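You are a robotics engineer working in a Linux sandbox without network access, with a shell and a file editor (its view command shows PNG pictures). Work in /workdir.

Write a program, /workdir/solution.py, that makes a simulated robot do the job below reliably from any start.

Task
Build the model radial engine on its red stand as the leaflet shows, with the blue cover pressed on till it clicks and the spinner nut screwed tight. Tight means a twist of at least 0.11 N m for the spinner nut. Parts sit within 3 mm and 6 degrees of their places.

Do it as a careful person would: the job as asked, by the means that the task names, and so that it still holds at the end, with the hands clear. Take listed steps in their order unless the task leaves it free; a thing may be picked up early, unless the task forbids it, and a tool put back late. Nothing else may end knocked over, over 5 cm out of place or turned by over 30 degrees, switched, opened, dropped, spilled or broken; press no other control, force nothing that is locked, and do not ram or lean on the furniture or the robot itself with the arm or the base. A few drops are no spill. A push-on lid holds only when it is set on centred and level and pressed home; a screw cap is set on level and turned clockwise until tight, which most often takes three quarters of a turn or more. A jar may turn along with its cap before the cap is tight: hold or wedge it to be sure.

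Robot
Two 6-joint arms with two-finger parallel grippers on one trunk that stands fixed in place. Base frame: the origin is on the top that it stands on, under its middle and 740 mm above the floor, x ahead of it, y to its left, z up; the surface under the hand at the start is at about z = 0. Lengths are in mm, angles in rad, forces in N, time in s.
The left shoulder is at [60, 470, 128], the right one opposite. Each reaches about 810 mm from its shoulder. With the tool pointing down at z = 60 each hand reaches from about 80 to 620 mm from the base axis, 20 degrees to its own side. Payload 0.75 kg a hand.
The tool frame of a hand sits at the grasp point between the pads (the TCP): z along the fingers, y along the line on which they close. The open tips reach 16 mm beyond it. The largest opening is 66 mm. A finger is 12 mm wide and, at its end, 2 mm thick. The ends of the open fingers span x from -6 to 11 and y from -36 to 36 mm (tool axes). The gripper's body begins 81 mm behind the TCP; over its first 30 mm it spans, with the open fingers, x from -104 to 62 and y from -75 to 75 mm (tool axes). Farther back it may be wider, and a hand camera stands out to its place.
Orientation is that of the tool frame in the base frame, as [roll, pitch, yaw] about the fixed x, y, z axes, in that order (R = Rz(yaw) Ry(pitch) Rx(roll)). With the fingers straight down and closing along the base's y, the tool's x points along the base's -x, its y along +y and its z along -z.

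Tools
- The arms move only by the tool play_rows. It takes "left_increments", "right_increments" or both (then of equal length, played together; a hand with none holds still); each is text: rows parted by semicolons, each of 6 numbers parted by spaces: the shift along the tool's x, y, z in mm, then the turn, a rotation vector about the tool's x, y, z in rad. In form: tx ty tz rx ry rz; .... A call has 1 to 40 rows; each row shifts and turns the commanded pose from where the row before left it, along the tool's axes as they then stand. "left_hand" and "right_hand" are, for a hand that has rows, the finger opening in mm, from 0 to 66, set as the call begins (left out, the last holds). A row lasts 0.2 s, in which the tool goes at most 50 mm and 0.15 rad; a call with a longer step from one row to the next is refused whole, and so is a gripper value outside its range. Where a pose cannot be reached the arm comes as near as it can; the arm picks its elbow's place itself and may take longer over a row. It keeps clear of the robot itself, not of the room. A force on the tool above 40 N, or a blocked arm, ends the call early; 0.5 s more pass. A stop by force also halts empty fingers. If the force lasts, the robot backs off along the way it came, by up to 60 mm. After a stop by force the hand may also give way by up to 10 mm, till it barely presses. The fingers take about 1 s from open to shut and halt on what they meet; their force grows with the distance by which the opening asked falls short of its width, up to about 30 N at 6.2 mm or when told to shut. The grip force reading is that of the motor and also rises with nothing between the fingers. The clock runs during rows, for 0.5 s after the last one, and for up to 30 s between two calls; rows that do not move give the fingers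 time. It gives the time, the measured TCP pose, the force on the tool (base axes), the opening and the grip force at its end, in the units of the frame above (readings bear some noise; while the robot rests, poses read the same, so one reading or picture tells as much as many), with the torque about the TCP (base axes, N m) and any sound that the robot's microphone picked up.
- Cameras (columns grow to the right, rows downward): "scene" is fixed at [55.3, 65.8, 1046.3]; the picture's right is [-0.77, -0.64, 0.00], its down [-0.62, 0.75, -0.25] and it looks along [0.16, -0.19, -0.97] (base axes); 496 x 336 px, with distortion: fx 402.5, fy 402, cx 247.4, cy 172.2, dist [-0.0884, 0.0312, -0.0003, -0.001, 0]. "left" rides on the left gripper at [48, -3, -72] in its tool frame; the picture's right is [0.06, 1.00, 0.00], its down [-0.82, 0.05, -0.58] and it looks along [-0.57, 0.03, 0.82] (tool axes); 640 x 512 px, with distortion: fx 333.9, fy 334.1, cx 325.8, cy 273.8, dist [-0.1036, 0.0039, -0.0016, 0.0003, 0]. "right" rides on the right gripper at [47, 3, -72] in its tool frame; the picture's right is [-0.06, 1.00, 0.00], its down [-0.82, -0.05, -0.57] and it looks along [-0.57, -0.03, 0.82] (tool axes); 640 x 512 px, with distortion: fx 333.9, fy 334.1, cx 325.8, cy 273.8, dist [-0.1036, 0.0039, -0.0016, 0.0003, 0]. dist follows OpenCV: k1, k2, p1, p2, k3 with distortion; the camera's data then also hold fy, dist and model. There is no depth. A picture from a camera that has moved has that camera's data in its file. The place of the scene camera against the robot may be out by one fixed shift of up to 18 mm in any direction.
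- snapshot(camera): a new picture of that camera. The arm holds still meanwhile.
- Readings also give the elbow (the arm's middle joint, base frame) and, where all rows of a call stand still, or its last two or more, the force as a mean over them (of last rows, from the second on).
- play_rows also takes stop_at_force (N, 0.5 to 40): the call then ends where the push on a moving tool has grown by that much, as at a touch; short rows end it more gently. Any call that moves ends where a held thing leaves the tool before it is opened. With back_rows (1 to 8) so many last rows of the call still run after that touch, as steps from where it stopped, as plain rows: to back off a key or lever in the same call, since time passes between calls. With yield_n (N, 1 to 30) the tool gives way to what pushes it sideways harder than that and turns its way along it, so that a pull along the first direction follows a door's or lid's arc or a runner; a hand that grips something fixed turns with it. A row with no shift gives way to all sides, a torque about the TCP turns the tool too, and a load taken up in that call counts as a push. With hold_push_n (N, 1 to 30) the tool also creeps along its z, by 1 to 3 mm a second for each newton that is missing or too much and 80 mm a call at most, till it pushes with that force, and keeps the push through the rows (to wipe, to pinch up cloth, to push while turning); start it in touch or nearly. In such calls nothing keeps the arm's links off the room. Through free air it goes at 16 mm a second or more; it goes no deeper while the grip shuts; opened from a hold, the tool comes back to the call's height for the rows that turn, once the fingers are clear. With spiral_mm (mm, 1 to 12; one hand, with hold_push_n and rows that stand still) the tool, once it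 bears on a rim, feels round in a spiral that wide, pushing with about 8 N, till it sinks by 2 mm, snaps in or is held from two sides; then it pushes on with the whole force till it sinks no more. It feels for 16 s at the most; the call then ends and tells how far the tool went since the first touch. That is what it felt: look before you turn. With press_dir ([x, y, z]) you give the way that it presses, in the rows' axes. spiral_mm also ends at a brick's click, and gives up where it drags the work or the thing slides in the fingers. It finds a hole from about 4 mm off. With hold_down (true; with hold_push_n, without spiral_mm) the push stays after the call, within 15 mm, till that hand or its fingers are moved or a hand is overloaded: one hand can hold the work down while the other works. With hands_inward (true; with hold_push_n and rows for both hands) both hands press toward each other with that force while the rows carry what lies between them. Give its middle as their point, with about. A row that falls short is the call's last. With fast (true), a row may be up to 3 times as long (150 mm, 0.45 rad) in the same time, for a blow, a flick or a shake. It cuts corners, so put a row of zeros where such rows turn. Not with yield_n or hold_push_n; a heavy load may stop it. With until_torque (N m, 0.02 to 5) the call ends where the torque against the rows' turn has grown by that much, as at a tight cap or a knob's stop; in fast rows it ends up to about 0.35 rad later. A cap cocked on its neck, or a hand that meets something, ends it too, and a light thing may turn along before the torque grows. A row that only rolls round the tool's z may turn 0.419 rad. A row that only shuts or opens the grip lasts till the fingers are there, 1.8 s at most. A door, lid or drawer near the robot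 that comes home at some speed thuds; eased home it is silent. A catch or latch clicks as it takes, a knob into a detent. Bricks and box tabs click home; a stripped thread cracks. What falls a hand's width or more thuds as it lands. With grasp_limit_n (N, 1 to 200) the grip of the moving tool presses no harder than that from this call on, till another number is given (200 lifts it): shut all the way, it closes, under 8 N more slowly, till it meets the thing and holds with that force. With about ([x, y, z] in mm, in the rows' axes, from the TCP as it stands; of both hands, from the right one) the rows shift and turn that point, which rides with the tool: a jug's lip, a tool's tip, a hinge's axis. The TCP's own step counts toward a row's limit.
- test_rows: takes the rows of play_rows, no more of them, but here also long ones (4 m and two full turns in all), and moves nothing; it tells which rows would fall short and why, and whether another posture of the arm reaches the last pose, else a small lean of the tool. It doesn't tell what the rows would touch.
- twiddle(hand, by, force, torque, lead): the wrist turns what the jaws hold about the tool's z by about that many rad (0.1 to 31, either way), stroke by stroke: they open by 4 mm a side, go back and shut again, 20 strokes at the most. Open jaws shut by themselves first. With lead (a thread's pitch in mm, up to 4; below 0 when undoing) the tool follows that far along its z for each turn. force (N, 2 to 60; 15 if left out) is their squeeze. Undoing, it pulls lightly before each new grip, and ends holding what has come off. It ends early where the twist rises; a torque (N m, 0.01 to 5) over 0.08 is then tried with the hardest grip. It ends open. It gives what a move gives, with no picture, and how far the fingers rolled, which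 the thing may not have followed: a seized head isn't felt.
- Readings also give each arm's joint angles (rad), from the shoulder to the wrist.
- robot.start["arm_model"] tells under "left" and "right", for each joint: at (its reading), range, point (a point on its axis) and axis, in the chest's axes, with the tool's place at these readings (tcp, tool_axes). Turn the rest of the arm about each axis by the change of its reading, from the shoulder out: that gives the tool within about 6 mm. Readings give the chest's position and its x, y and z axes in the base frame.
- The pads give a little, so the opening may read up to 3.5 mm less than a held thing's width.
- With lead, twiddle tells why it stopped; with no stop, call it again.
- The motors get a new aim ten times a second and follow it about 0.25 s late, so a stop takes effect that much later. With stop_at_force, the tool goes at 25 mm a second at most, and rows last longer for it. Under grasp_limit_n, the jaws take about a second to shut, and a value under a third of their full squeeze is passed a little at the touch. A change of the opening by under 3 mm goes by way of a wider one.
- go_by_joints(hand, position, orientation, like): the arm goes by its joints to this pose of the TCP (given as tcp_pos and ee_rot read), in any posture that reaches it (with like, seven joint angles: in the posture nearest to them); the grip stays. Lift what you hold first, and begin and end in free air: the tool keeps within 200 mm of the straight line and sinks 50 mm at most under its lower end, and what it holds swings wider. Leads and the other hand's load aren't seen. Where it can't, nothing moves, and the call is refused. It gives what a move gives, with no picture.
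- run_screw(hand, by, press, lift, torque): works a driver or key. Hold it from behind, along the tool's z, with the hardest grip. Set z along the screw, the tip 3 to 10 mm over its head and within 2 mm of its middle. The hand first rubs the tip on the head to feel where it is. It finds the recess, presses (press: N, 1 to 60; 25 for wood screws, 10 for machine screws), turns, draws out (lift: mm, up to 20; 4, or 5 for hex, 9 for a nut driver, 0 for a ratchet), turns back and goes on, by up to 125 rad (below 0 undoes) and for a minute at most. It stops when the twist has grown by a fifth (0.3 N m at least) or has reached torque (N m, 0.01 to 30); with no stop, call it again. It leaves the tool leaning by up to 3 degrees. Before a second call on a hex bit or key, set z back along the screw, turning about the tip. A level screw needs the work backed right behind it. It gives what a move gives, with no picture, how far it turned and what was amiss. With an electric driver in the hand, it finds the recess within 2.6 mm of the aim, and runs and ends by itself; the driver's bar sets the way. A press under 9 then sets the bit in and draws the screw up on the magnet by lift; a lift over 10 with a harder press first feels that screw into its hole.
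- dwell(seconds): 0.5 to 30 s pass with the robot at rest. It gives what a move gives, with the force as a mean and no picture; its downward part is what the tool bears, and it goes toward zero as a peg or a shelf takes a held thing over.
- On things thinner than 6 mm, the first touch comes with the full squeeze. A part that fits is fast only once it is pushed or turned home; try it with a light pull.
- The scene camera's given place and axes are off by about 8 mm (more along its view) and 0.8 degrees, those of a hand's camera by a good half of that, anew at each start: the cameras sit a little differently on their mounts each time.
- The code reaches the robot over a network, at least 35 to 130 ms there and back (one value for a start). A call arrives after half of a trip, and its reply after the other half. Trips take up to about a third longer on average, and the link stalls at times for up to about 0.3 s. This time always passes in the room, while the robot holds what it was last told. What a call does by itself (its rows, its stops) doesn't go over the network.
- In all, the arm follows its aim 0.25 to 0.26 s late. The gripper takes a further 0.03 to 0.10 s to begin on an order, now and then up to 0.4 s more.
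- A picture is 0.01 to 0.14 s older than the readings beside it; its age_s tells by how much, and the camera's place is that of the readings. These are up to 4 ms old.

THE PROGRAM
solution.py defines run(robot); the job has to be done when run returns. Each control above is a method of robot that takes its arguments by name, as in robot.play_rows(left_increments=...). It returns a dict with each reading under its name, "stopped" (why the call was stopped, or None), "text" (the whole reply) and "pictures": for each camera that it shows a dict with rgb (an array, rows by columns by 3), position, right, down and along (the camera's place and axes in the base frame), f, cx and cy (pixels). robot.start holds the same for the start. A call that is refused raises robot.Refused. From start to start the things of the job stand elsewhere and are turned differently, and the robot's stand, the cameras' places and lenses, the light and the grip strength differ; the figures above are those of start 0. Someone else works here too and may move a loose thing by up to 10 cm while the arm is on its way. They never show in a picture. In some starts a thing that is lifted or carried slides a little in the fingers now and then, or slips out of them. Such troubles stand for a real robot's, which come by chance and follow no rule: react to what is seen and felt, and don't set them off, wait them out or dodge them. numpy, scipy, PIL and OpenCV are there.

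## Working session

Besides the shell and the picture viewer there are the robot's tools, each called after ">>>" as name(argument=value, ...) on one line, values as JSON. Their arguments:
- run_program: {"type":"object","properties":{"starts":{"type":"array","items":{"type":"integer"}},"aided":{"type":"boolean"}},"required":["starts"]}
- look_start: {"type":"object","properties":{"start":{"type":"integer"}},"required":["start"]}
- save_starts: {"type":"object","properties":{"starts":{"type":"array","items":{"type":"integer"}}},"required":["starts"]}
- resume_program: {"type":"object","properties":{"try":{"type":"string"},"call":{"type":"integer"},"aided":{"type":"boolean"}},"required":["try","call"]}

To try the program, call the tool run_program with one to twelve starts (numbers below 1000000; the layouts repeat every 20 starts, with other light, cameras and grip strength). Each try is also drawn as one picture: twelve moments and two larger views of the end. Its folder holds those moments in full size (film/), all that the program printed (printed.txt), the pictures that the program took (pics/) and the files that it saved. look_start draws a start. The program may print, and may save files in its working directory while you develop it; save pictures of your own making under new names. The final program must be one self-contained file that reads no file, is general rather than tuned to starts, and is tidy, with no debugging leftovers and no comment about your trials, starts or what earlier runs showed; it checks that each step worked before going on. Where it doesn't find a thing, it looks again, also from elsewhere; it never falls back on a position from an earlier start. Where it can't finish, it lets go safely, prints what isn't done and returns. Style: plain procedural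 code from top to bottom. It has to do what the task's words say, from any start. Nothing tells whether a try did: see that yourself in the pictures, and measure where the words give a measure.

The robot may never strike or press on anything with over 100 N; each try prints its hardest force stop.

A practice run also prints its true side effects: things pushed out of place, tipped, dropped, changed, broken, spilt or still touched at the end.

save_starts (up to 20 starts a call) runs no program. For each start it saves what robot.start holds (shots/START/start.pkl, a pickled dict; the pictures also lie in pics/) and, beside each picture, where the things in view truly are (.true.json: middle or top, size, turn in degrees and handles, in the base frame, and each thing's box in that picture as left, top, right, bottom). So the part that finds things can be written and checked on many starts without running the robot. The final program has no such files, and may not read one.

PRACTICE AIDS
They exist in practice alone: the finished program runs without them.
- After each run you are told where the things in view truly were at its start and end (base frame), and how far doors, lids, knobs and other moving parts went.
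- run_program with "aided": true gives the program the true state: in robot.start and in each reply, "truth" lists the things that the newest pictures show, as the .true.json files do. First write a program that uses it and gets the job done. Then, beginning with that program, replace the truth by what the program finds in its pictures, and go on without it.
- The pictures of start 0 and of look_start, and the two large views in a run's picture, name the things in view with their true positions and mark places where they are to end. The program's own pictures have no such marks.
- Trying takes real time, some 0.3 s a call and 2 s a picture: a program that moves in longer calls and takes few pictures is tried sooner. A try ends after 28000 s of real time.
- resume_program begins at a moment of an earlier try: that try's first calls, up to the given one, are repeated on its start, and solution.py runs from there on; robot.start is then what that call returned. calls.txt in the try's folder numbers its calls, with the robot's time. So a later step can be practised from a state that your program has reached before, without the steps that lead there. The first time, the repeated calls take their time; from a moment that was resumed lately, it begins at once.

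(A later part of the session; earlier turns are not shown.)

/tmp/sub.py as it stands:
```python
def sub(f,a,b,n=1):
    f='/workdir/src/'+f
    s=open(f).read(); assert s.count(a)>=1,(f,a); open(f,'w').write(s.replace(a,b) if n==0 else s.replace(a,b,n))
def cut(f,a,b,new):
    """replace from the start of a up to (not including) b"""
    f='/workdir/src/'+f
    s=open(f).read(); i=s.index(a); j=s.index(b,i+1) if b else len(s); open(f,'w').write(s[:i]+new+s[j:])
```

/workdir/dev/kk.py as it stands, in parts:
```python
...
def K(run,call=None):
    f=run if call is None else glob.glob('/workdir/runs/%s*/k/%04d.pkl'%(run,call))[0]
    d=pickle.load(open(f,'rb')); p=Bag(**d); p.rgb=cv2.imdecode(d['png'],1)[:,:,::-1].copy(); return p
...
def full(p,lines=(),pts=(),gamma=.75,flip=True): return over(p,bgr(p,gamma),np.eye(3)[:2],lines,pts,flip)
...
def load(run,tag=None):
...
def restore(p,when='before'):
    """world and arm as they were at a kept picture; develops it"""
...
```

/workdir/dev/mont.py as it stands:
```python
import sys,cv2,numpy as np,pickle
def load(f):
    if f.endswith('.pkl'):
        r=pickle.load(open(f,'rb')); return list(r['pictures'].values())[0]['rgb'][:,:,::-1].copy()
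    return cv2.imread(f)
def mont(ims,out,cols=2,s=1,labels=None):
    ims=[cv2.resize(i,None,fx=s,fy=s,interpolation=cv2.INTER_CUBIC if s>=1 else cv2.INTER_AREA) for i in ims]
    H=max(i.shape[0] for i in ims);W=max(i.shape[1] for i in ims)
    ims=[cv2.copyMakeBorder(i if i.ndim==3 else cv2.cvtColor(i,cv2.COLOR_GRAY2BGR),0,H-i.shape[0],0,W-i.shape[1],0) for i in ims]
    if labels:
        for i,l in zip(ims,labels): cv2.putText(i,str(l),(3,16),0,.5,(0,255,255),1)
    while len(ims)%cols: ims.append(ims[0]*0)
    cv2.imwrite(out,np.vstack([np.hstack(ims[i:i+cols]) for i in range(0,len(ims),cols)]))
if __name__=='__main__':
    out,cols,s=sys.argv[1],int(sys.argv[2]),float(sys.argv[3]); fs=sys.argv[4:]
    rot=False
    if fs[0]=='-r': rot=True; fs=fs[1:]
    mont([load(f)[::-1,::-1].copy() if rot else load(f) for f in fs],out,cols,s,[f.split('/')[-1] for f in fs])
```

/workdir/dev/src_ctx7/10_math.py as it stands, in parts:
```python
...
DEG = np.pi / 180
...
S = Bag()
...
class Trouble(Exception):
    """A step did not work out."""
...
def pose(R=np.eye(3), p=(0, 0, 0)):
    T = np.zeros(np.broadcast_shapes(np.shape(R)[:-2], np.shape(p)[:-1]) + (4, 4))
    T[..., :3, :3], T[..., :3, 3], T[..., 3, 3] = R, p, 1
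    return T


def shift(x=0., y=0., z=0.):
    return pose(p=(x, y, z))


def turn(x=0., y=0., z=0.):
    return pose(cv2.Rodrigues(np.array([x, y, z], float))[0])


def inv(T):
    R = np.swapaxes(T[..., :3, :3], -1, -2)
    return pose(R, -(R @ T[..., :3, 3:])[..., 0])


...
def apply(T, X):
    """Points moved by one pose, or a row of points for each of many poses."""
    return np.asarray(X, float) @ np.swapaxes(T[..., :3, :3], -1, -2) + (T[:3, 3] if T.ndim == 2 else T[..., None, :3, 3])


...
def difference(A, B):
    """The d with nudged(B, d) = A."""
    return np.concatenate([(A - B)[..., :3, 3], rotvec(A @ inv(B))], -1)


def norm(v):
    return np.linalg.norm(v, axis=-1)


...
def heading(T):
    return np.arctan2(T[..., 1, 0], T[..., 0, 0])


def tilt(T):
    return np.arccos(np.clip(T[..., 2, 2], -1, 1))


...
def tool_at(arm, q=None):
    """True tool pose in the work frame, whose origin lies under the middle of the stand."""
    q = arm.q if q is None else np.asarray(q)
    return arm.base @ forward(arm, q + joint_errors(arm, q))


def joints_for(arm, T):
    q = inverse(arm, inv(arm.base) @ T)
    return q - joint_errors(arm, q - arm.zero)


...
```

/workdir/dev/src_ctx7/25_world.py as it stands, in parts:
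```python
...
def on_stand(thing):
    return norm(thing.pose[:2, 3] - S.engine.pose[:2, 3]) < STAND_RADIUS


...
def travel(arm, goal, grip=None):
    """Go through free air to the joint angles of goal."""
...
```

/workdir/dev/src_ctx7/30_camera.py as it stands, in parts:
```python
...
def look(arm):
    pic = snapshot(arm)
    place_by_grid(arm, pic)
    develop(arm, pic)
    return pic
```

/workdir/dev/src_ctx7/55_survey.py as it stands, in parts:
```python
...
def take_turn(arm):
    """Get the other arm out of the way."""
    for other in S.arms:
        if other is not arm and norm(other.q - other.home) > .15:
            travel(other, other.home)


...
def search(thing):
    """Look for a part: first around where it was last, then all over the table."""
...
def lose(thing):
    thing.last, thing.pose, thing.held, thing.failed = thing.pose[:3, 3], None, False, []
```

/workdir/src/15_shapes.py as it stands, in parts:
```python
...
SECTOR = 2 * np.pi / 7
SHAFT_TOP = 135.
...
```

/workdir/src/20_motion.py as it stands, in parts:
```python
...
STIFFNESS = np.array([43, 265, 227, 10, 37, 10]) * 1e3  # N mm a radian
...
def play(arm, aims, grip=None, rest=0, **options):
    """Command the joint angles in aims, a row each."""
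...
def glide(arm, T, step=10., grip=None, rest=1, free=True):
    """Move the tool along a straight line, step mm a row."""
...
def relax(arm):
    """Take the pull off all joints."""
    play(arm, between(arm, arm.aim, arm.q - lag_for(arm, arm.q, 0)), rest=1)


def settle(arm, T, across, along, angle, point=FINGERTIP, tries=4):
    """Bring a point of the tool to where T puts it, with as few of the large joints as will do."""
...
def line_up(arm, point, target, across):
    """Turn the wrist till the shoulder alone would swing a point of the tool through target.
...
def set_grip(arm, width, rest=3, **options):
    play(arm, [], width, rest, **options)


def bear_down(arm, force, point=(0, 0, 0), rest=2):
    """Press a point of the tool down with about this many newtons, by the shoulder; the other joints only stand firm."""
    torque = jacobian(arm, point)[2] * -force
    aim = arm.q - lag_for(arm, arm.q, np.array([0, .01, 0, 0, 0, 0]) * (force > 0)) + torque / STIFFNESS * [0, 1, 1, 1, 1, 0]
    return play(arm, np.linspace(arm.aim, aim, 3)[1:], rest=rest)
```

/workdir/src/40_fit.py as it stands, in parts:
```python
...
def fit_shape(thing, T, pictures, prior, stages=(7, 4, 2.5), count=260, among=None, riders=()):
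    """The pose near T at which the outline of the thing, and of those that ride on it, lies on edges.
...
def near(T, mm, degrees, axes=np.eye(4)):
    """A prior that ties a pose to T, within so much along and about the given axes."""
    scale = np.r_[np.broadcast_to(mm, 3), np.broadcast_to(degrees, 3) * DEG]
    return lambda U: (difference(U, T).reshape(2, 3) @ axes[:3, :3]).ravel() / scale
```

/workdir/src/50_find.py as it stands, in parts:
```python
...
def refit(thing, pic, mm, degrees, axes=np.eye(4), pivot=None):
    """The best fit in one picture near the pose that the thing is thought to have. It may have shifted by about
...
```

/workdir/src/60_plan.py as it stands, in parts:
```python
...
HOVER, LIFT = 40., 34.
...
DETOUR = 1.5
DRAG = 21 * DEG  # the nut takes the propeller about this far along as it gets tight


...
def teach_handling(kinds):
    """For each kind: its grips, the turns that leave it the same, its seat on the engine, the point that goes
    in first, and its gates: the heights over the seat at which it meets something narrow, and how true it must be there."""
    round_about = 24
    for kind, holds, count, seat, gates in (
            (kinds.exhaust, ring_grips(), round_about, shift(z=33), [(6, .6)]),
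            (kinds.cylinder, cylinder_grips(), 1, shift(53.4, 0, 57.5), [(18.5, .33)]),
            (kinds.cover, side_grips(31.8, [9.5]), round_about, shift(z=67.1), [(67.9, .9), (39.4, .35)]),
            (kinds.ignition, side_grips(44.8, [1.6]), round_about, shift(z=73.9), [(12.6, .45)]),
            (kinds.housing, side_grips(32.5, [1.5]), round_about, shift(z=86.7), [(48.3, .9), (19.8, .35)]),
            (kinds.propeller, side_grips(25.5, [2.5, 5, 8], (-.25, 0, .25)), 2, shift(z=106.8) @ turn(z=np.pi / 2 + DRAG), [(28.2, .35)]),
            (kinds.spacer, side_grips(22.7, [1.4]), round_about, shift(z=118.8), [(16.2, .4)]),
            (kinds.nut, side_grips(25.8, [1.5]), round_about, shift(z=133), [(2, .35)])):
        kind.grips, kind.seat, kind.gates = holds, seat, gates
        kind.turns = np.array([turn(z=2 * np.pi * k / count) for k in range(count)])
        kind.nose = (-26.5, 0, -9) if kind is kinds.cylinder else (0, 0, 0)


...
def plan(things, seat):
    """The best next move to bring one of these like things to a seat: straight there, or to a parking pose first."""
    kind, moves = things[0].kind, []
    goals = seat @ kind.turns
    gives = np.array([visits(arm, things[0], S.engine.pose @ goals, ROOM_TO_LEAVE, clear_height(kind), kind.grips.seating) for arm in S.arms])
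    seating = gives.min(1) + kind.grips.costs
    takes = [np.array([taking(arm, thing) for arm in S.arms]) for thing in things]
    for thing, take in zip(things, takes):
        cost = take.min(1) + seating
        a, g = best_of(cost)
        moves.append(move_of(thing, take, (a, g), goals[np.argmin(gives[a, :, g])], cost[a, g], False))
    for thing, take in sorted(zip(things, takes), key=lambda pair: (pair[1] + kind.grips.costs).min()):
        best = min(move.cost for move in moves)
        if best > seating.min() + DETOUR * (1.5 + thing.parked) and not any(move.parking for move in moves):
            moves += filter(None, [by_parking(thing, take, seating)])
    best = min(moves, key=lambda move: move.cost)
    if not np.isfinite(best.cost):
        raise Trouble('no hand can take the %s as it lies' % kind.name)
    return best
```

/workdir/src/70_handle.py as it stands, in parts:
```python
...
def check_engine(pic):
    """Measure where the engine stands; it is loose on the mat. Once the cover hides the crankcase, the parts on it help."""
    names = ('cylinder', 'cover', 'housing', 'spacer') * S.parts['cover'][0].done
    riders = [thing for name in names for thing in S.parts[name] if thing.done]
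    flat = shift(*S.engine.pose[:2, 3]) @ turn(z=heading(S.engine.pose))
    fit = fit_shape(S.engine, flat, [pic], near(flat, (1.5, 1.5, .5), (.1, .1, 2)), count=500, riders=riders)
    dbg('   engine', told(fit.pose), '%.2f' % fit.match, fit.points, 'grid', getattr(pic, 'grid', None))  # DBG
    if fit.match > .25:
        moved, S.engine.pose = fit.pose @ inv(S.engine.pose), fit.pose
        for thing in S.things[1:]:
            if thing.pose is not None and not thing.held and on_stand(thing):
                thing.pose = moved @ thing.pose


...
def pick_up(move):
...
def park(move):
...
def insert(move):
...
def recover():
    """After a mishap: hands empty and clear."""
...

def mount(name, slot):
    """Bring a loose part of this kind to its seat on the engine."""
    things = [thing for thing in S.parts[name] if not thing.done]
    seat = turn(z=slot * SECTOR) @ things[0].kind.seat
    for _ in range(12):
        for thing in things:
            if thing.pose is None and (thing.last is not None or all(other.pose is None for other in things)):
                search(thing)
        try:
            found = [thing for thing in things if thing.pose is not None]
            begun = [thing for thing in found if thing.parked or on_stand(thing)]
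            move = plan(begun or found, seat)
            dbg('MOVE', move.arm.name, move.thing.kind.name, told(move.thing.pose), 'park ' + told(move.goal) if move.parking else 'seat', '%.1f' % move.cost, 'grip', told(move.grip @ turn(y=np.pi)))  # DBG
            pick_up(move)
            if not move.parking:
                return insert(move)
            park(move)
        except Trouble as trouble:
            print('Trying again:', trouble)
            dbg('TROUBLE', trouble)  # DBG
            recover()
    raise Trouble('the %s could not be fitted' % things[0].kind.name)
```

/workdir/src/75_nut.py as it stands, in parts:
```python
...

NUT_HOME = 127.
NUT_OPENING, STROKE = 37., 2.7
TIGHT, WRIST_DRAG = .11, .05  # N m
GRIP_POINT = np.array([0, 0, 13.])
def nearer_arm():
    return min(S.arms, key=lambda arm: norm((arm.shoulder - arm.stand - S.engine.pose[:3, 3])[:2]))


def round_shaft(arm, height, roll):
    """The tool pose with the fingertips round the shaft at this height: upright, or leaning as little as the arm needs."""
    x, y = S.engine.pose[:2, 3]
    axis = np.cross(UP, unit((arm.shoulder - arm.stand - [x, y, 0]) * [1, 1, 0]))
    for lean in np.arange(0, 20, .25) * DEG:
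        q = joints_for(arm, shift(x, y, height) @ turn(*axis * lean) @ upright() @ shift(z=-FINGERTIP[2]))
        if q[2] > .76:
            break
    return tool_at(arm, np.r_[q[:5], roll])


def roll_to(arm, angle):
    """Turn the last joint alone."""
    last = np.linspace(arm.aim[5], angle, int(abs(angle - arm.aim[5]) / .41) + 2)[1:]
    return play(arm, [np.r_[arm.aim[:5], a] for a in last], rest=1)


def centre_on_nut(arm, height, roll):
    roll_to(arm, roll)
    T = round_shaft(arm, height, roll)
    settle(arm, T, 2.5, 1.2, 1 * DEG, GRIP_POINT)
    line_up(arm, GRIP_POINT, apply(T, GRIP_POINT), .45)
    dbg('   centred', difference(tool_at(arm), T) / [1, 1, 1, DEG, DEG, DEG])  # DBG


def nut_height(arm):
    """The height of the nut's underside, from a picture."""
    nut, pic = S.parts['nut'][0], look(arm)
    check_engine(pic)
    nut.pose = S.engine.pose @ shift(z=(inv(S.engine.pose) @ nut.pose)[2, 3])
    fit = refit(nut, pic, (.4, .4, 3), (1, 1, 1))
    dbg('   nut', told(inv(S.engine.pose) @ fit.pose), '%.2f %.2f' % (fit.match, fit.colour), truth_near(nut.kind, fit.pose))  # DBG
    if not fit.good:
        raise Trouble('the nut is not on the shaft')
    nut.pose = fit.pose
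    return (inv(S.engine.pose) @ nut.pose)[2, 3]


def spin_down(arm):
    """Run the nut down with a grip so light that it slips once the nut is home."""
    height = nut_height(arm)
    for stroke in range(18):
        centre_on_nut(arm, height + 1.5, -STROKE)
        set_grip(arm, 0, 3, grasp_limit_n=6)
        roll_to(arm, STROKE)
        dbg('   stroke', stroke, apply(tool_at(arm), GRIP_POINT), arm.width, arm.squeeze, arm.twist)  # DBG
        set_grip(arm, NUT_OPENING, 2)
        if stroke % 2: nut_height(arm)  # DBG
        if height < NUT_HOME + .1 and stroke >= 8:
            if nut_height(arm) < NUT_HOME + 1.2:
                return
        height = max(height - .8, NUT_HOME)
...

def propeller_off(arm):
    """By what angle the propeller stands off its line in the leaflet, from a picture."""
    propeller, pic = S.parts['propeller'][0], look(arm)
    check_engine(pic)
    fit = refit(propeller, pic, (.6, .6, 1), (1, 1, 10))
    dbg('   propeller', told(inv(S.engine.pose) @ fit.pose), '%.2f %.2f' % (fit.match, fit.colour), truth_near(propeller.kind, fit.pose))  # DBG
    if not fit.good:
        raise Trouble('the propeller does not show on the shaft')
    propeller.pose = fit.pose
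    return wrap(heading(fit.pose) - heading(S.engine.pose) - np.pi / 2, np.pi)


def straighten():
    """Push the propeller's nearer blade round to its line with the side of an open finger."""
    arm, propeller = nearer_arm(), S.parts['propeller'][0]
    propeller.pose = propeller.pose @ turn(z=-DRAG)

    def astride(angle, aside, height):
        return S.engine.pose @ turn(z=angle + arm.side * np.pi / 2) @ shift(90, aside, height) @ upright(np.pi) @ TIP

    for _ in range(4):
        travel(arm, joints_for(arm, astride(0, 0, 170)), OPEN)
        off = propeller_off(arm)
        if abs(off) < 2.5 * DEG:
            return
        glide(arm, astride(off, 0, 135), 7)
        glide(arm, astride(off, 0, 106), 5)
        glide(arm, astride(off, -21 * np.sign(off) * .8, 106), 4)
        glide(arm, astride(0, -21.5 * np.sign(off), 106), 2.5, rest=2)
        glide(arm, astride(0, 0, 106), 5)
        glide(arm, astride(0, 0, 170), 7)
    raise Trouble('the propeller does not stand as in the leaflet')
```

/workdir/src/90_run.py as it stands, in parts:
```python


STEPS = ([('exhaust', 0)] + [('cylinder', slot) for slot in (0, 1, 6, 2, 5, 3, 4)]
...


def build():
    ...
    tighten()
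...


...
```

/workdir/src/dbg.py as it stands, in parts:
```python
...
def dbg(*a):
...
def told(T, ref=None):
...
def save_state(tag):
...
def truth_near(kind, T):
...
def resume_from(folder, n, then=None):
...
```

```bash
cd /workdir/src; python3 - <<'E'
exec(open('/tmp/sub.py').read())
cut('75_nut.py','def roll_to','def propeller_off','''def roll_to(arm, angle):
    """Turn the last joint alone."""
    last = np.linspace(arm.aim[5], angle, int(abs(angle - arm.aim[5]) / .41) + 2)[1:]
    return play(arm, [np.r_[arm.aim[:5], a] for a in last], rest=1)


def centre_on_nut(arm, height, roll):
    """Bring the open fingers round the shaft, their tips to this height. False if they stay off it."""
    settle(arm, round_shaft(arm, height, arm.q[5]), 3, 8, 3 * DEG, GRIP_POINT)
    roll_to(arm, roll)
    T = round_shaft(arm, height, roll)
    for _ in range(3):
        settle(arm, T, 2.5, 1.5, 1 * DEG, GRIP_POINT)
        line_up(arm, GRIP_POINT, apply(T, GRIP_POINT), .45)
        dbg('   centred', difference(tool_at(arm), T) / [1, 1, 1, DEG, DEG, DEG])  # DBG
        if norm(apply(tool_at(arm), GRIP_POINT) - apply(T, GRIP_POINT)) < 2.8:
            return
    raise Trouble('the fingers do not get round the nut')


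def nut_height(arm):
    """The height of the nut's underside, from a picture."""
    nut = S.parts['nut'][0]
    for _ in range(2):
        pic = look(arm)
        check_engine(pic)
        fit = refit(nut, pic, (.4, .4, 3), (1, 1, 1))
        dbg('   nut', told(inv(S.engine.pose) @ fit.pose), '%.2f %.2f' % (fit.match, fit.colour), truth_near(nut.kind, fit.pose))  # DBG
        if fit.good:
            height = (inv(S.engine.pose) @ fit.pose)[2, 3]
            nut.pose = S.engine.pose @ shift(z=height)
            return height
        roll_to(arm, -np.sign(arm.q[5]) * 1.2)
    nut.done = False
    lose(nut)
    raise Trouble('the nut is not on the shaft')


def spin_down(arm, height):
    """Run the nut down with a grip so light that it slips once the nut is home."""
    for left in np.arange(max(height - NUT_HOME, .5), 0, -PITCH * STROKE / np.pi):
        centre_on_nut(arm, NUT_HOME + left - 1.5, -STROKE)
        set_grip(arm, 0, 3, grasp_limit_n=6)
        if abs(arm.width - NUT_WIDTH) < 2:
            roll_to(arm, STROKE)
        dbg('   stroke', left, apply(tool_at(arm), GRIP_POINT), arm.width, arm.squeeze, arm.twist)  # DBG
        set_grip(arm, NUT_OPENING, 2)


def wrench(arm, way=1):
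    """Twist the nut with the full grip, pressing so that the stand stays. Gives the twist that the wrist has felt."""
    centre_on_nut(arm, NUT_HOME + 1.5, 0)
    set_grip(arm, 0, 4, grasp_limit_n=200)
    bear_down(arm, 4, GRIP_POINT)
    twists = []
    for step in (.08, .06, .06, .05, .04, .04, .04):
        roll_to(arm, arm.aim[5] + step * way)
        twists.append(arm.twist)
        dbg('   twist', arm.twist, tool_at(arm)[:3, 3], arm.width, arm.squeeze, 'lag', (arm.q - arm.aim) * 1e3)  # DBG
    relax(arm)
    set_grip(arm, NUT_OPENING, 2)
    return np.median(twists[2:]) - WRIST_DRAG


def tighten():
    if not S.parts['nut'][0].done:
        mount('nut', 0)
    arm = nearer_arm()
    take_turn(arm)
    travel(arm, joints_for(arm, round_shaft(arm, SHAFT_TOP + HOVER, 0)), NUT_OPENING)
    height = nut_height(arm)
    glide(arm, round_shaft(arm, height + 22, 0), 6)
    centre_on_nut(arm, height + 22, 0)
    glide(arm, round_shaft(arm, height, 0), 4)
    for _ in range(6):
        spin_down(arm, nut_height(arm))
        save_state('wrench')  # DBG
        if nut_height(arm) < NUT_HOME + 1.6 and wrench(arm) > TIGHT + .02:
            glide(arm, round_shaft(arm, SHAFT_TOP + HOVER, arm.q[5]), 6)
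            return
    raise Trouble('the nut does not get tight')


''')
sub('75_nut.py',"if q[2] > .76:","if q[2] > .79:")
sub('75_nut.py',"NUT_HOME = 127.\nNUT_OPENING, STROKE = 37., 2.7","NUT_HOME, PITCH = 127., 1.\nNUT_WIDTH, NUT_OPENING, STROKE = 25.5, 37., 2.7")
sub('75_nut.py',"    propeller.pose = propeller.pose @ turn(z=-DRAG)\n","")
sub('60_plan.py',"DRAG = 21 * DEG  # the nut takes the propeller about this far along as it gets tight\n","")
sub('60_plan.py',"np.pi / 2 + DRAG","np.pi / 2")
E
cd ..; cat > dev/xr.py <<'E'
def build():
    arm = nearer_arm()
    wrench(arm, -1); nut_height(arm)
    wrench(arm); nut_height(arm)
    wrench(arm, -1); nut_height(arm)
    spin_down(arm, 127); nut_height(arm)
    wrench(arm); nut_height(arm)
    wrench(arm); nut_height(arm)
    propeller_off(arm)
    glide(arm, round_shaft(arm, SHAFT_TOP + HOVER, arm.q[5]), 6)
resume_from('021_start43', 637)
E
./build.sh ../dev/xr.py
```

```text
2072 ../solution.py
```

>>> resume_program(try="021_start43", call=637, aided=true)

```text
start 43: the program ran to its end; ended at 1095 s after 119 calls; force stops 0; side effects: none; picture: runs/022_start43/film.png
truly, at the start (base frame, mm): exhaust ring middle [401.0, -196.0, 23.0], turned -90.0 degrees; finned cylinder middle [435.0, 140.0, 25.0], turned -15.0 degrees; finned cylinder middle [458.0, 333.0, 14.0], turned -87.0 degrees; finned cylinder middle [378.0, 246.0, 26.0], turned -134.0 degrees; finned cylinder middle [509.0, 267.0, 14.0], turned 12.0 degrees; finned cylinder middle [177.0, -31.0, 14.0], turned -100.0 degrees; finned cylinder middle [308.0, 168.0, 27.0], turned -35.0 degrees; finned cylinder middle [259.0, 310.0, 14.0], turned -123.0 degrees; ignition ring middle [289.0, -232.0, 23.0], turned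 -90.0 degrees; gear housing middle [161.0, -203.0, 9.0], turned 51.0 degrees; wooden propeller middle [188.0, 165.0, 13.0], turned -91.0 degrees; hub spacer middle [223.0, -128.0, 22.0], turned -90.0 degrees; blue cover middle [293.0, -136.0, 28.0], turned -90.0 degrees; spinner nut middle [223.0, -184.0, 30.0], turned -90.0 degrees; crankcase middle [373.0, 0.0, 73.0], turned -90.0 degrees; engine project board middle [335.0, 0.0, 13.0], turned -90.0 degrees
truly, at the end (base frame, mm): exhaust ring middle [379.0, -6.0, 38.0], turned 22.0 degrees; finned cylinder middle [406.0, -53.0, 59.0], turned -60.0 degrees; finned cylinder middle [376.0, 47.0, 59.0], turned 94.0 degrees; finned cylinder middle [432.0, -15.0, 59.0], turned -9.0 degrees; finned cylinder middle [335.0, 24.0, 59.0], turned 145.0 degrees; finned cylinder middle [328.0, -21.0, 59.0], turned -163.0 degrees; finned cylinder middle [419.0, 30.0, 59.0], turned 42.0 degrees; finned cylinder middle [359.0, -56.0, 59.0], turned -112.0 degrees; ignition ring middle [379.0, -6.0, 78.0], turned 19.0 degrees; gear housing middle [379.0, -6.0, 96.0], turned 135.0 degrees; wooden propeller middle [379.0, -6.0, 113.0], turned 102.0 degrees; hub spacer middle [379.0, -6.0, 123.0], turned 81.0 degrees; blue cover middle [379.0, -6.0, 77.0], turned 19.0 degrees; spinner nut middle [379.0, -6.0, 139.0], turned -123.0 degrees; red tape gun middle [369.0, -556.0, 29.0], turned 10.0 degrees; address label middle [360.0, -740.0, 75.0], turned -90.0 degrees
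Not done: the fingers do not get round the nut
```

```bash
cd /workdir; cut -c1-130 runs/022_start43/dbg.txt | grep -v "lined up\|centred\|engine"
```

```text
[637    0] RESUMED wrench
[642  983]    unsettled [ 0.66  0.89 -0.99  0.53 -0.27  0.04]
[649  991]    twist -0.28 [  0.    -0.3  146.16] 24.8 28.3 lag [ 0.57 -3.78 -1.79 -1.7   1.86 19.91]
[650  992]    twist -0.22 [ -0.1   -0.01 145.43] 24.8 28.2 lag [ 0.24 -5.12  3.22  0.51 -3.47 16.26]
[651  992]    twist -0.18 [ -0.2   -0.12 145.22] 24.8 28.5 lag [ 0.4  -3.04 -0.04  0.17  0.22 15.97]
[652  994]    twist -0.2 [ -0.2   -0.02 144.91] 24.8 28.8 lag [ 0.08 -4.42  3.61  1.36 -3.43 16.55]
[653  994]    twist -0.23 [ -0.19  -0.11 145.04] 24.8 27.5 lag [ 0.8  -2.81  0.12 -0.95  0.08 22.78]
[654  996]    twist -0.28 [ -0.2   -0.12 144.8 ] 24.8 27.9 lag [-0.14 -3.92  3.01  1.69 -2.44 19.82]
[655  996]    twist -0.29 [ -0.19  -0.11 144.83] 24.8 28.1 lag [ 0.52 -3.52  2.15 -0.16 -1.71 25.82]
[659 1000]    nut (0.1 -0.2 127.9 | 0.7 0.1 -0.1) 0.56 0.96 T:-0 -0 -1 z139 y-107 t0 E0 0 0
[664 1006]    twist 0.26 [ -0.75  -0.83 143.21] 24.8 27.9 lag [  0.18  -8.28   7.07   0.02  -7.2  -17.41]
[665 1007]    twist 0.23 [ -0.75  -0.83 143.11] 25.1 28.3 lag [  0.2   -8.79   8.34  -0.06  -8.36 -23.45]
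[666 1008]    twist 0.28 [ -0.75  -0.83 143.  ] 25.1 27.8 lag [  0.46  -5.41   2.35  -0.78  -2.85 -23.55]
[667 1009]    twist 0.31 [ -0.75  -0.83 142.71] 25.1 27.7 lag [  0.62  -5.17   2.88  -1.23  -3.3  -29.31]
[668 1010]    twist 0.35 [ -0.75  -0.84 142.6 ] 25.1 27.9 lag [  0.35  -5.32   3.54  -0.48  -3.87 -25.47]
[669 1011]    twist 0.27 [ -0.84  -0.83 142.41] 25.1 27.7 lag [  1.05  -3.81   1.28  -2.04  -1.52 -22.38]
[670 1012]    twist 0.28 [ -0.84  -0.84 142.2 ] 25.4 27.8 lag [  0.75  -4.83   3.9   -1.2   -3.87 -15.66]
[674 1015]    nut (0.1 -0.0 127.4 | 0.3 -0.7 0.3) 0.47 0.96 T:-0 -0 -1 z139 y-114 t0 E0 0 0
[680 1022]    twist -0.32 [ -0.97  -1.36 145.42] 24.8 28.2 lag [-0.13 -3.79 -1.67 -0.58  1.24 20.54]
[681 1023]    twist -0.25 [ -0.67  -1.26 144.72] 24.8 27.8 lag [-0.38 -2.69 -1.33 -0.82 -0.22 19.34]
[682 1024]    twist -0.22 [ -0.57  -1.27 144.47] 24.6 27.8 lag [-1.16  1.16 -7.68  0.98  5.41 16.2 ]
[683 1025]    twist -0.17 [ -0.68  -0.87 144.29] 24.8 28.1 lag [-0.51 -0.12 -4.56  0.75  1.2  12.77]
[684 1026]    twist -0.21 [ -0.68  -0.87 143.92] 24.8 27.5 lag [-0.11 -2.75  1.57 -0.38 -4.39 16.95]
[685 1027]    twist -0.29 [ -0.78  -0.87 143.9 ] 24.8 27.6 lag [-0.22 -1.77 -0.21  0.34 -2.44 25.15]
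[686 1028]    twist -0.27 [ -0.78  -0.97 143.79] 24.8 28.0 lag [-0.36 -0.53 -2.21  0.43 -0.17 21.45]
[690 1031]    nut (0.1 -0.3 128.0 | 0.5 -0.1 -0.1) 0.53 0.96 T:-0 -0 -1 z139 y-106 t0 E0 0 0
[695 1042]    stroke 0.5 [  3.66   3.19 136.91] 18.1 3.1 0.16
[698 1044]    nut (0.2 0.0 135.7 | 0.0 0.2 0.0) 0.35 0.62 T:+6 -10 -7 z141 y-122 t2 E7 -8 -8
[705 1051]    unsettled [-2.96  1.83 -0.32  0.91  0.2   0.57]
[723 1065]    unsettled [-3.06  1.05  2.1   0.52  0.2   0.81]
[753 1089] GIVEN UP the fingers do not get round the nut
[756 1095] END cpu 5
```

```bash
cd /workdir; cat > /tmp/g.py <<'E'
exec(open('/workdir/dev/kk.py').read())
log,aims=pickle.load(open('/workdir/runs/022_start43/log.pkl','rb'))
p=K('022',690); arm=restore(p)
for i,(c,t,a,ctl,tag,q,F,w,sq) in enumerate([l for l in log if l[2]==p.arm]):
    if 689<=c<=699:
        T=tool_at(arm,q); am=aims[c-637][0 if a=='left' else 1]
        print(c,'%.0f'%t,ctl[:4],apply(T,GRIP_POINT),'tilt %.1f'%((np.pi-tilt(T))/DEG),'q',q[2:],'lag',((q-am)*1e3).round(),w,sq,F[5])
import time
p=K('022',698); arm=restore(p,'before'); riders=[t for n in ('cylinder','cover','housing','spacer') for t in S.parts[n]]
flat=shift(*S.engine.pose[:2, 3]) @ turn(z=heading(S.engine.pose))
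for st in ((7,4,2.5),(14,7,4,2.5),(28,20,14,7,4,2.5),(40,40,28,20,14,7,4,2.5)):
    t0=time.time(); f=fit_shape(S.engine,flat,[p],near(flat,(8,8,.5),(.1,.1,8)),st,count=500,riders=riders); print(st,told(f.pose),f.match,time.time()-t0)
t0=time.time(); f=refit(S.engine,p,(8,8,.5),(.1,.1,8)); print(told(f.pose),f.match,f.colour,time.time()-t0)
mont([full(K('022',690)),full(K('022',698))],'/workdir/v/a.png',2,.8,[690,698])
E
./py /tmp/g.py; grep "engine" runs/022_start43/dbg.txt | tail -2
```

```text
689 1031 dwel [  0.58   0.61 133.42] tilt 7.3 q [ 0.78  0.09  1.56 -0.35] lag [-0. 26.  1. -1.  6.  0.] 36.7 0.0 -0.03
691 1033 play [  0.79   0.37 130.73] tilt 7.2 q [ 0.79  0.09  1.55 -2.7 ] lag [-1. 26. 10. -2. -2.  3.] 36.7 0.2 -0.01
692 1034 go_b [  0.77   0.76 130.2 ] tilt 7.2 q [ 0.79  0.09  1.55 -2.7 ] lag [ 0.  2.  5. -1.  1.  1.] 36.7 0.0 0.0
693 1035 go_b [  0.07   0.11 129.89] tilt 7.0 q [ 0.79  0.09  1.56 -2.7 ] lag [ 1. 25. 11. -2. -5. -1.] 36.7 0.1 -0.07
694 1037 play [ -0.13   0.31 129.98] tilt 7.0 q [ 0.79  0.09  1.56 -2.7 ] lag [ 1. 26. 10. -2. -5. -1.] 25.7 7.0 -0.03
695 1042 play [  3.66   3.19 136.91] tilt 8.5 q [0.77 0.09 1.55 2.69] lag [ -1.  22.  -4.  -4. -14. -12.] 18.1 3.1 0.16
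696 1043 play [ -2.13   6.1  134.67] tilt 8.3 q [0.78 0.1  1.55 2.69] lag [  7.  22.   3.   6. -16. -12.] 37.8 1.0 0.13
697 1044 dwel [ -2.13   6.   134.67] tilt 8.3 q [0.78 0.1  1.54 2.69] lag [  7.  21.   4.   6. -17. -12.] 37.8 1.5 0.14
699 1045 go_b [ -2.04   3.19 135.59] tilt 7.6 q [0.77 0.08 1.56 2.69] lag [  4.  28.   1.  13.  -9. -16.] 37.5 0.9 0.19
(7, 4, 2.5) (0.8 0.1 -0.0 | 0.0 0.0 -1.2) 0.24682770234552454 0.19571232795715332
(14, 7, 4, 2.5) (2.7 -0.3 -0.1 | 0.0 -0.0 -3.7) 0.27649822981851296 0.2386929988861084
(28, 20, 14, 7, 4, 2.5) (6.6 -1.5 -0.4 | -0.0 0.1 -3.8) 0.27343244836709174 0.39479684829711914
(40, 40, 28, 20, 14, 7, 4, 2.5) (7.0 -7.3 1.4 | 0.2 0.0 -8.5) 0.4381294354684301 0.546170711517334
(-3.6 3.5 0.5 | 0.0 -0.2 -9.8) 0.38630195967177383 0.17353787300893067 0.43558454513549805
[690 1031]    engine (0.8 0.5 0.5 | 0.1 -0.3 0.1) 0.45 493 grid [0.19 0.14 0.17 0.05 0.01 0.03]
[698 1044]    engine (0.5 0.1 0.1 | 0.1 0.1 -1.1) 0.24 604 grid [ 0.31  0.23  0.06 -0.12 -0.01  0.01]
```

View /workdir/v/a.png

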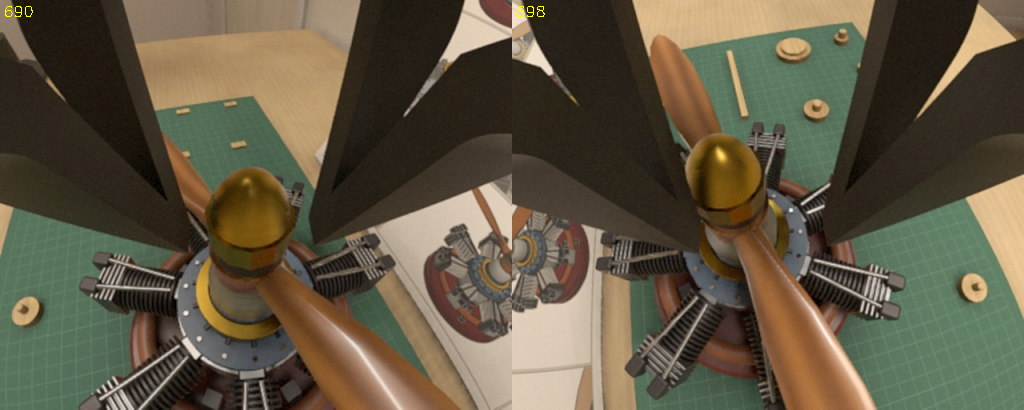

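```bash
cd /workdir/src; python3 - <<'E'
exec(open('/tmp/sub.py').read())
cut('75_nut.py','def spin_down','def propeller_off','''def spin_down(arm, height, depth):
    """Run the nut down by so many mm with a light grip, in long strokes."""
    count = int(depth / PITCH * np.pi / STROKE) + 1
    roll = depth / PITCH * np.pi / count
    for level in np.linspace(height, height - depth, count + 1)[1:]:
        centre_on_nut(arm, level - .5, -roll)
        set_grip(arm, 0, 3, grasp_limit_n=6)
        if abs(arm.width - NUT_WIDTH) < 2:
            roll_to(arm, roll)
        dbg('   stroke', level, apply(tool_at(arm), GRIP_POINT), arm.width, arm.squeeze, arm.twist)  # DBG
        set_grip(arm, NUT_OPENING, 2)


def wrench(arm, height):
    """A short stroke with the full grip, pressing so that the stand stays. True if the nut has stood up to more than its twist."""
    centre_on_nut(arm, height + 1.5, -.8)
    set_grip(arm, 0, 4, grasp_limit_n=200)
    bear_down(arm, 4, GRIP_POINT)
    twists = [0.]
    while arm.aim[5] < .8 + .4 * (twists[-1] > .7 * TIGHT) and min(twists[-6:]) < .7 * TIGHT and abs(arm.width - NUT_WIDTH) < 2:
        if not roll_to(arm, arm.aim[5] + (.04 if twists[-1] > .7 * TIGHT else .12)):
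            break
        twists.append((arm.twist + STIFFNESS[5] * (arm.aim[5] - arm.q[5]) / 1000) / 2 - WRIST_DRAG)
        dbg('   twist %.2f' % twists[-1], arm.twist, apply(tool_at(arm), GRIP_POINT), arm.width, arm.squeeze, 'lag', (arm.q - arm.aim) * 1e3)  # DBG
    relax(arm)
    set_grip(arm, NUT_OPENING, 2)
    return np.median(twists[-5:]) > 1.15 * TIGHT


def tighten():
    """Long light strokes till the nut is nearly home, for they would drag the stand there; then short firm ones."""
    nut, arm = S.parts['nut'][0], nearer_arm()
    if not nut.done:
        mount('nut', 0)
    take_turn(arm)
    height = (inv(S.engine.pose) @ nut.pose)[2, 3]
    travel(arm, joints_for(arm, round_shaft(arm, SHAFT_TOP + HOVER, 0)), NUT_OPENING)
    nut_height(arm)
    glide(arm, round_shaft(arm, height + 22, 0), 6)
    centre_on_nut(arm, height + 22, 0)
    glide(arm, round_shaft(arm, height, 0), 4)
    left = nut_height(arm) - NUT_HOME - .7
    if left > 4.5:
        left = nut.kind.seat[2, 3] - NUT_HOME - .5
    for _ in range(14):
        if left > .8:
            spin_down(arm, NUT_HOME + left + .5, left)
            save_state('wrench')  # DBG
        elif wrench(arm, NUT_HOME + max(left, 0)):
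            return glide(arm, round_shaft(arm, SHAFT_TOP + HOVER, arm.q[5]), 6)
        left = nut_height(arm) - NUT_HOME - .7
    raise Trouble('the nut does not get tight')


''')
sub('75_nut.py',"NUT_HOME, PITCH = 127., 1.","NUT_HOME, PITCH = 127.3, 1.")
sub('60_plan.py',"shift(z=133), [(2, .35)]","shift(z=133.3), [(2, .35)]")
sub('75_nut.py',"""        fit = refit(nut, pic, (.4, .4, 3), (1, 1, 1))
""","""        fit = refit(nut, pic, (.4, .4, 3), (1, 1, 1))
""")
sub('75_nut.py','''    """Bring the open fingers round the shaft, their tips to this height. False if they stay off it."""''','''    """Bring the open fingers round the shaft, their tips to this height."""''')
cut('70_handle.py',"    flat = shift(*S.engine.pose[:2, 3])","    dbg('   engine'","""    flat = shift(*S.engine.pose[:2, 3]) @ turn(z=heading(S.engine.pose))
    fit = fit_shape(S.engine, flat, [pic], near(flat, (1.5, 1.5, .5), (.1, .1, 2)), count=500, riders=riders)
    if fit.match < .38:
        wide = fit_shape(S.engine, flat, [pic], near(flat, (8, 8, .5), (.1, .1, 8)), (40, 40, 28, 20, 14, 7, 4, 2.5), 500, riders=riders)
        dbg('   WIDE', told(fit.pose), told(wide.pose), '%.2f %.2f' % (fit.match, wide.match))  # DBG
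        fit = wide if wide.match > fit.match + .06 else fit
""")
sub('70_handle.py',"    if fit.match > .25:\n        moved","    if fit.match > .28:\n        moved")
cut('70_handle.py','def mount(name',None,'''def persist(step, *args, tries=3):
    """Do a step, and after a mishap clear up and do it again."""
    for left in reversed(range(tries)):
        try:
            return step(*args)
        except Trouble as trouble:
            dbg('TROUBLE', trouble)  # DBG
            recover()
            if not left:
                raise
            print('Trying again:', trouble)


def bring(name, slot):
    """Bring a loose part of this kind to its seat on the engine, by way of the mat where it needs another grip."""
    things = [thing for thing in S.parts[name] if not thing.done]
    for _ in range(5):
        for thing in things:
            if thing.pose is None and (thing.last is not None or all(other.pose is None for other in things)):
                search(thing)
        found = [thing for thing in things if thing.pose is not None]
        begun = [thing for thing in found if thing.parked or on_stand(thing)]
        move = plan(begun or found, turn(z=slot * SECTOR) @ things[0].kind.seat)
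        if not np.isfinite(move.cost):
            lose(move.thing)
            raise Trouble('no hand can take the %s as it lies' % move.thing.kind.name)
        dbg('MOVE', move.arm.name, move.thing.kind.name, told(move.thing.pose), 'park ' + told(move.goal) if move.parking else 'seat', '%.1f' % move.cost, 'grip', told(move.grip @ turn(y=np.pi)))  # DBG
        pick_up(move)
        if not move.parking:
            return insert(move)
        park(move)
    raise Trouble('the %s does not get into a grip that seats it' % things[0].kind.name)


def mount(name, slot):
    persist(bring, name, slot, tries=8)
''')
cut('60_plan.py',"    best = min(moves, key=lambda move: move.cost)\n    if not",None,"    return min(moves, key=lambda move: move.cost)\n")
sub('90_run.py',"    tighten()\n","    persist(tighten)\n")
sub('90_run.py',"    straighten()\n","    persist(straighten)\n")
E
cd ..; cat > dev/xr.py <<'E'
resume_from('019_start43', 550)
E
./build.sh ../dev/xr.py
```

```text
2086 ../solution.py
```

>>> resume_program(try="019_start43", call=550, aided=true)

```text
start 43: the program ran to its end; ended at 1020 s after 121 calls; force stops 0; side effects: none; picture: runs/023_start43/film.png
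truly, at the start (base frame, mm): exhaust ring middle [401.0, -196.0, 23.0], turned -90.0 degrees; finned cylinder middle [435.0, 140.0, 25.0], turned -15.0 degrees; finned cylinder middle [458.0, 333.0, 14.0], turned -87.0 degrees; finned cylinder middle [378.0, 246.0, 26.0], turned -134.0 degrees; finned cylinder middle [509.0, 267.0, 14.0], turned 12.0 degrees; finned cylinder middle [177.0, -31.0, 14.0], turned -100.0 degrees; finned cylinder middle [308.0, 168.0, 27.0], turned -35.0 degrees; finned cylinder middle [259.0, 310.0, 14.0], turned -123.0 degrees; ignition ring middle [289.0, -232.0, 23.0], turned -90.0 degrees; gear housing middle [161.0, -203.0, 9.0], turned 51.0 degrees; wooden propeller middle [188.0, 165.0, 13.0], turned -91.0 degrees; hub spacer middle [223.0, -128.0, 22.0], turned -90.0 degrees; blue cover middle [293.0, -136.0, 28.0], turned -90.0 degrees; spinner nut middle [223.0, -184.0, 30.0], turned -90.0 degrees; crankcase middle [373.0, 0.0, 73.0], turned -90.0 degrees; engine project board middle [335.0, 0.0, 13.0], turned -90.0 degrees
truly, at the end (base frame, mm): exhaust ring middle [373.0, 0.0, 38.0], turned 31.0 degrees; finned cylinder middle [406.0, -42.0, 59.0], turned -51.0 degrees; finned cylinder middle [362.0, 52.0, 59.0], turned 103.0 degrees; finned cylinder middle [427.0, 0.0, 59.0], turned 0.0 degrees; finned cylinder middle [325.0, 23.0, 59.0], turned 154.0 degrees; finned cylinder middle [325.0, -23.0, 59.0], turned -154.0 degrees; finned cylinder middle [406.0, 42.0, 59.0], turned 51.0 degrees; finned cylinder middle [361.0, -52.0, 59.0], turned -103.0 degrees; ignition ring middle [373.0, 0.0, 78.0], turned 28.0 degrees; gear housing middle [373.0, 0.0, 96.0], turned 143.0 degrees; wooden propeller middle [373.0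, 0.0, 113.0], turned 90.0 degrees; blue cover middle [373.0, 0.0, 77.0], turned 28.0 degrees; spinner nut middle [373.0, 0.0, 139.0], turned -11.0 degrees; red tape gun middle [369.0, -556.0, 29.0], turned 10.0 degrees; address label middle [360.0, -740.0, 75.0], turned -90.0 degrees; brown carton left top flap middle [215.0, -745.0, 9.0], turned to 0.0 degrees (shut 90.0, open 0.0)
truly, parts that move: brown carton left top flap turns from 90 (shut) to 0 (open) degrees: 0 at the start, 0 to 0 on the way, 0 at the end
```

```bash
cd /workdir; cut -c1-130 runs/023_start43/dbg.txt | grep -v "lined up\|centred\|engine"
```

```text
[550    0] RESUMED tighten
[550    0] STATE tighten cpu 2
[553  847]    nut (0.2 -0.4 133.4 | -0.0 -0.6 -149.9) 0.57 0.90 T:-0 +0 -1 z145 y-98 t0 E0 0 0
[562  856]    nut (0.3 0.2 132.4 | 0.4 -1.0 0.3) 0.49 0.98 T:-0 -1 -0 z145 y-98 t0 E0 0 0
[572  869]    stroke 131.4870851548538 [  0.53   0.55 133.43] 25.7 5.0 0.08
[580  882]    stroke 130.74966812388303 [  0.37   0.26 133.53] 25.9 5.8 0.05
[587  894]    stroke 130.01225109291227 [  0.46   0.35 132.82] 25.9 4.8 0.05
[592  904]    stroke 129.27483406194153 [  0.74   0.03 131.43] 25.9 5.1 0.07
[601  918]    stroke 128.53741703097077 [  0.55   0.1  131.21] 25.9 5.0 0.05
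[608  929]    stroke 127.80000000000001 [  0.37   0.61 131.84] 26.2 5.3 0.04
[609  930] STATE wrench cpu 4
[611  932]    nut (0.3 0.0 130.3 | -0.6 0.4 -0.1) 0.58 0.89 T:-1 -1 -1 z142 y122 t0 E0 0 0
[620  945]    stroke 129.3020789301966 [  0.63   1.03 133.38] 25.9 6.7 0.08
[626  956]    stroke 128.55103946509828 [  0.57   0.54 132.02] 26.2 7.1 0.05
[632  968]    stroke 127.80000000000001 [  1.08   0.69 129.73] 25.9 7.1 0.04
[633  969] STATE wrench cpu 4
[635  970]    nut (0.3 0.2 128.1 | 0.1 0.3 -0.1) 0.57 0.92 T:-1 -0 -2 z139 y40 t0 E0 0 0
[643  980]    twist 0.02 0.08 [  0.68   1.23 129.57] 25.1 28.2 lag [-0.18 -9.33  4.25 -0.39 -6.69 -5.61]
[644  981]    twist 0.01 0.03 [  0.79   1.14 129.47] 25.1 28.2 lag [ -0.62 -10.27   6.33   0.13  -8.48  -8.41]
[645  982]    twist -0.03 0.01 [  0.87   1.12 129.25] 24.8 27.9 lag [-0.94 -8.6   3.96  0.63 -6.5  -3.92]
[646  982]    twist 0.05 0.1 [  1.07   1.   129.24] 24.8 27.9 lag [ -1.25  -7.13   1.22   0.38  -4.1  -10.04]
[647  984]    twist 0.08 0.08 [  1.18   1.   129.06] 24.8 27.5 lag [ -1.05  -6.56   0.78  -0.59  -3.96 -17.58]
[648  984]    twist 0.06 0.12 [  1.19   0.88 128.97] 24.8 28.0 lag [ -0.77  -6.29   0.53  -1.68  -3.33 -10.47]
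[649  985]    twist 0.14 0.17 [  1.2    0.77 128.79] 24.6 27.4 lag [ -0.48  -6.08   0.7   -2.8   -3.07 -21.57]
[650  986]    twist 0.15 0.18 [  1.19   0.68 128.76] 24.6 27.9 lag [ -1.14  -6.88   2.24  -1.24  -4.06 -22.5 ]
[651  987]    twist 0.17 0.23 [  0.99   0.96 128.57] 24.6 28.0 lag [  0.    -4.62  -1.32  -2.75  -1.42 -21.15]
[652  988]    twist 0.20 0.29 [  0.97   0.86 128.44] 24.6 27.8 lag [ -0.7   -5.1   -0.03  -1.07  -2.14 -20.02]
[653  989]    twist 0.16 0.21 [  0.98   0.85 128.36] 24.6 28.0 lag [ -0.4   -4.75  -0.39  -1.91  -1.82 -21.67]
[654  990]    twist 0.22 0.33 [  0.98   0.84 128.26] 24.8 28.1 lag [ -0.13  -3.6   -2.24  -2.68  -0.1  -21.2 ]
[657  995] STATE straighten cpu 5
[660  998]    propeller (-0.5 -0.1 108.7 | -1.3 -0.0 -69.0) 0.67 0.77 T:+0 -0 -1 z113 y111 t1 E0 0 0
[669 1016]    propeller (-0.3 -0.1 108.7 | -1.2 -0.6 -89.6) 0.67 0.79 T:-0 -0 -1 z113 y90 t1 E0 0 0
[671 1020] END cpu 6
```

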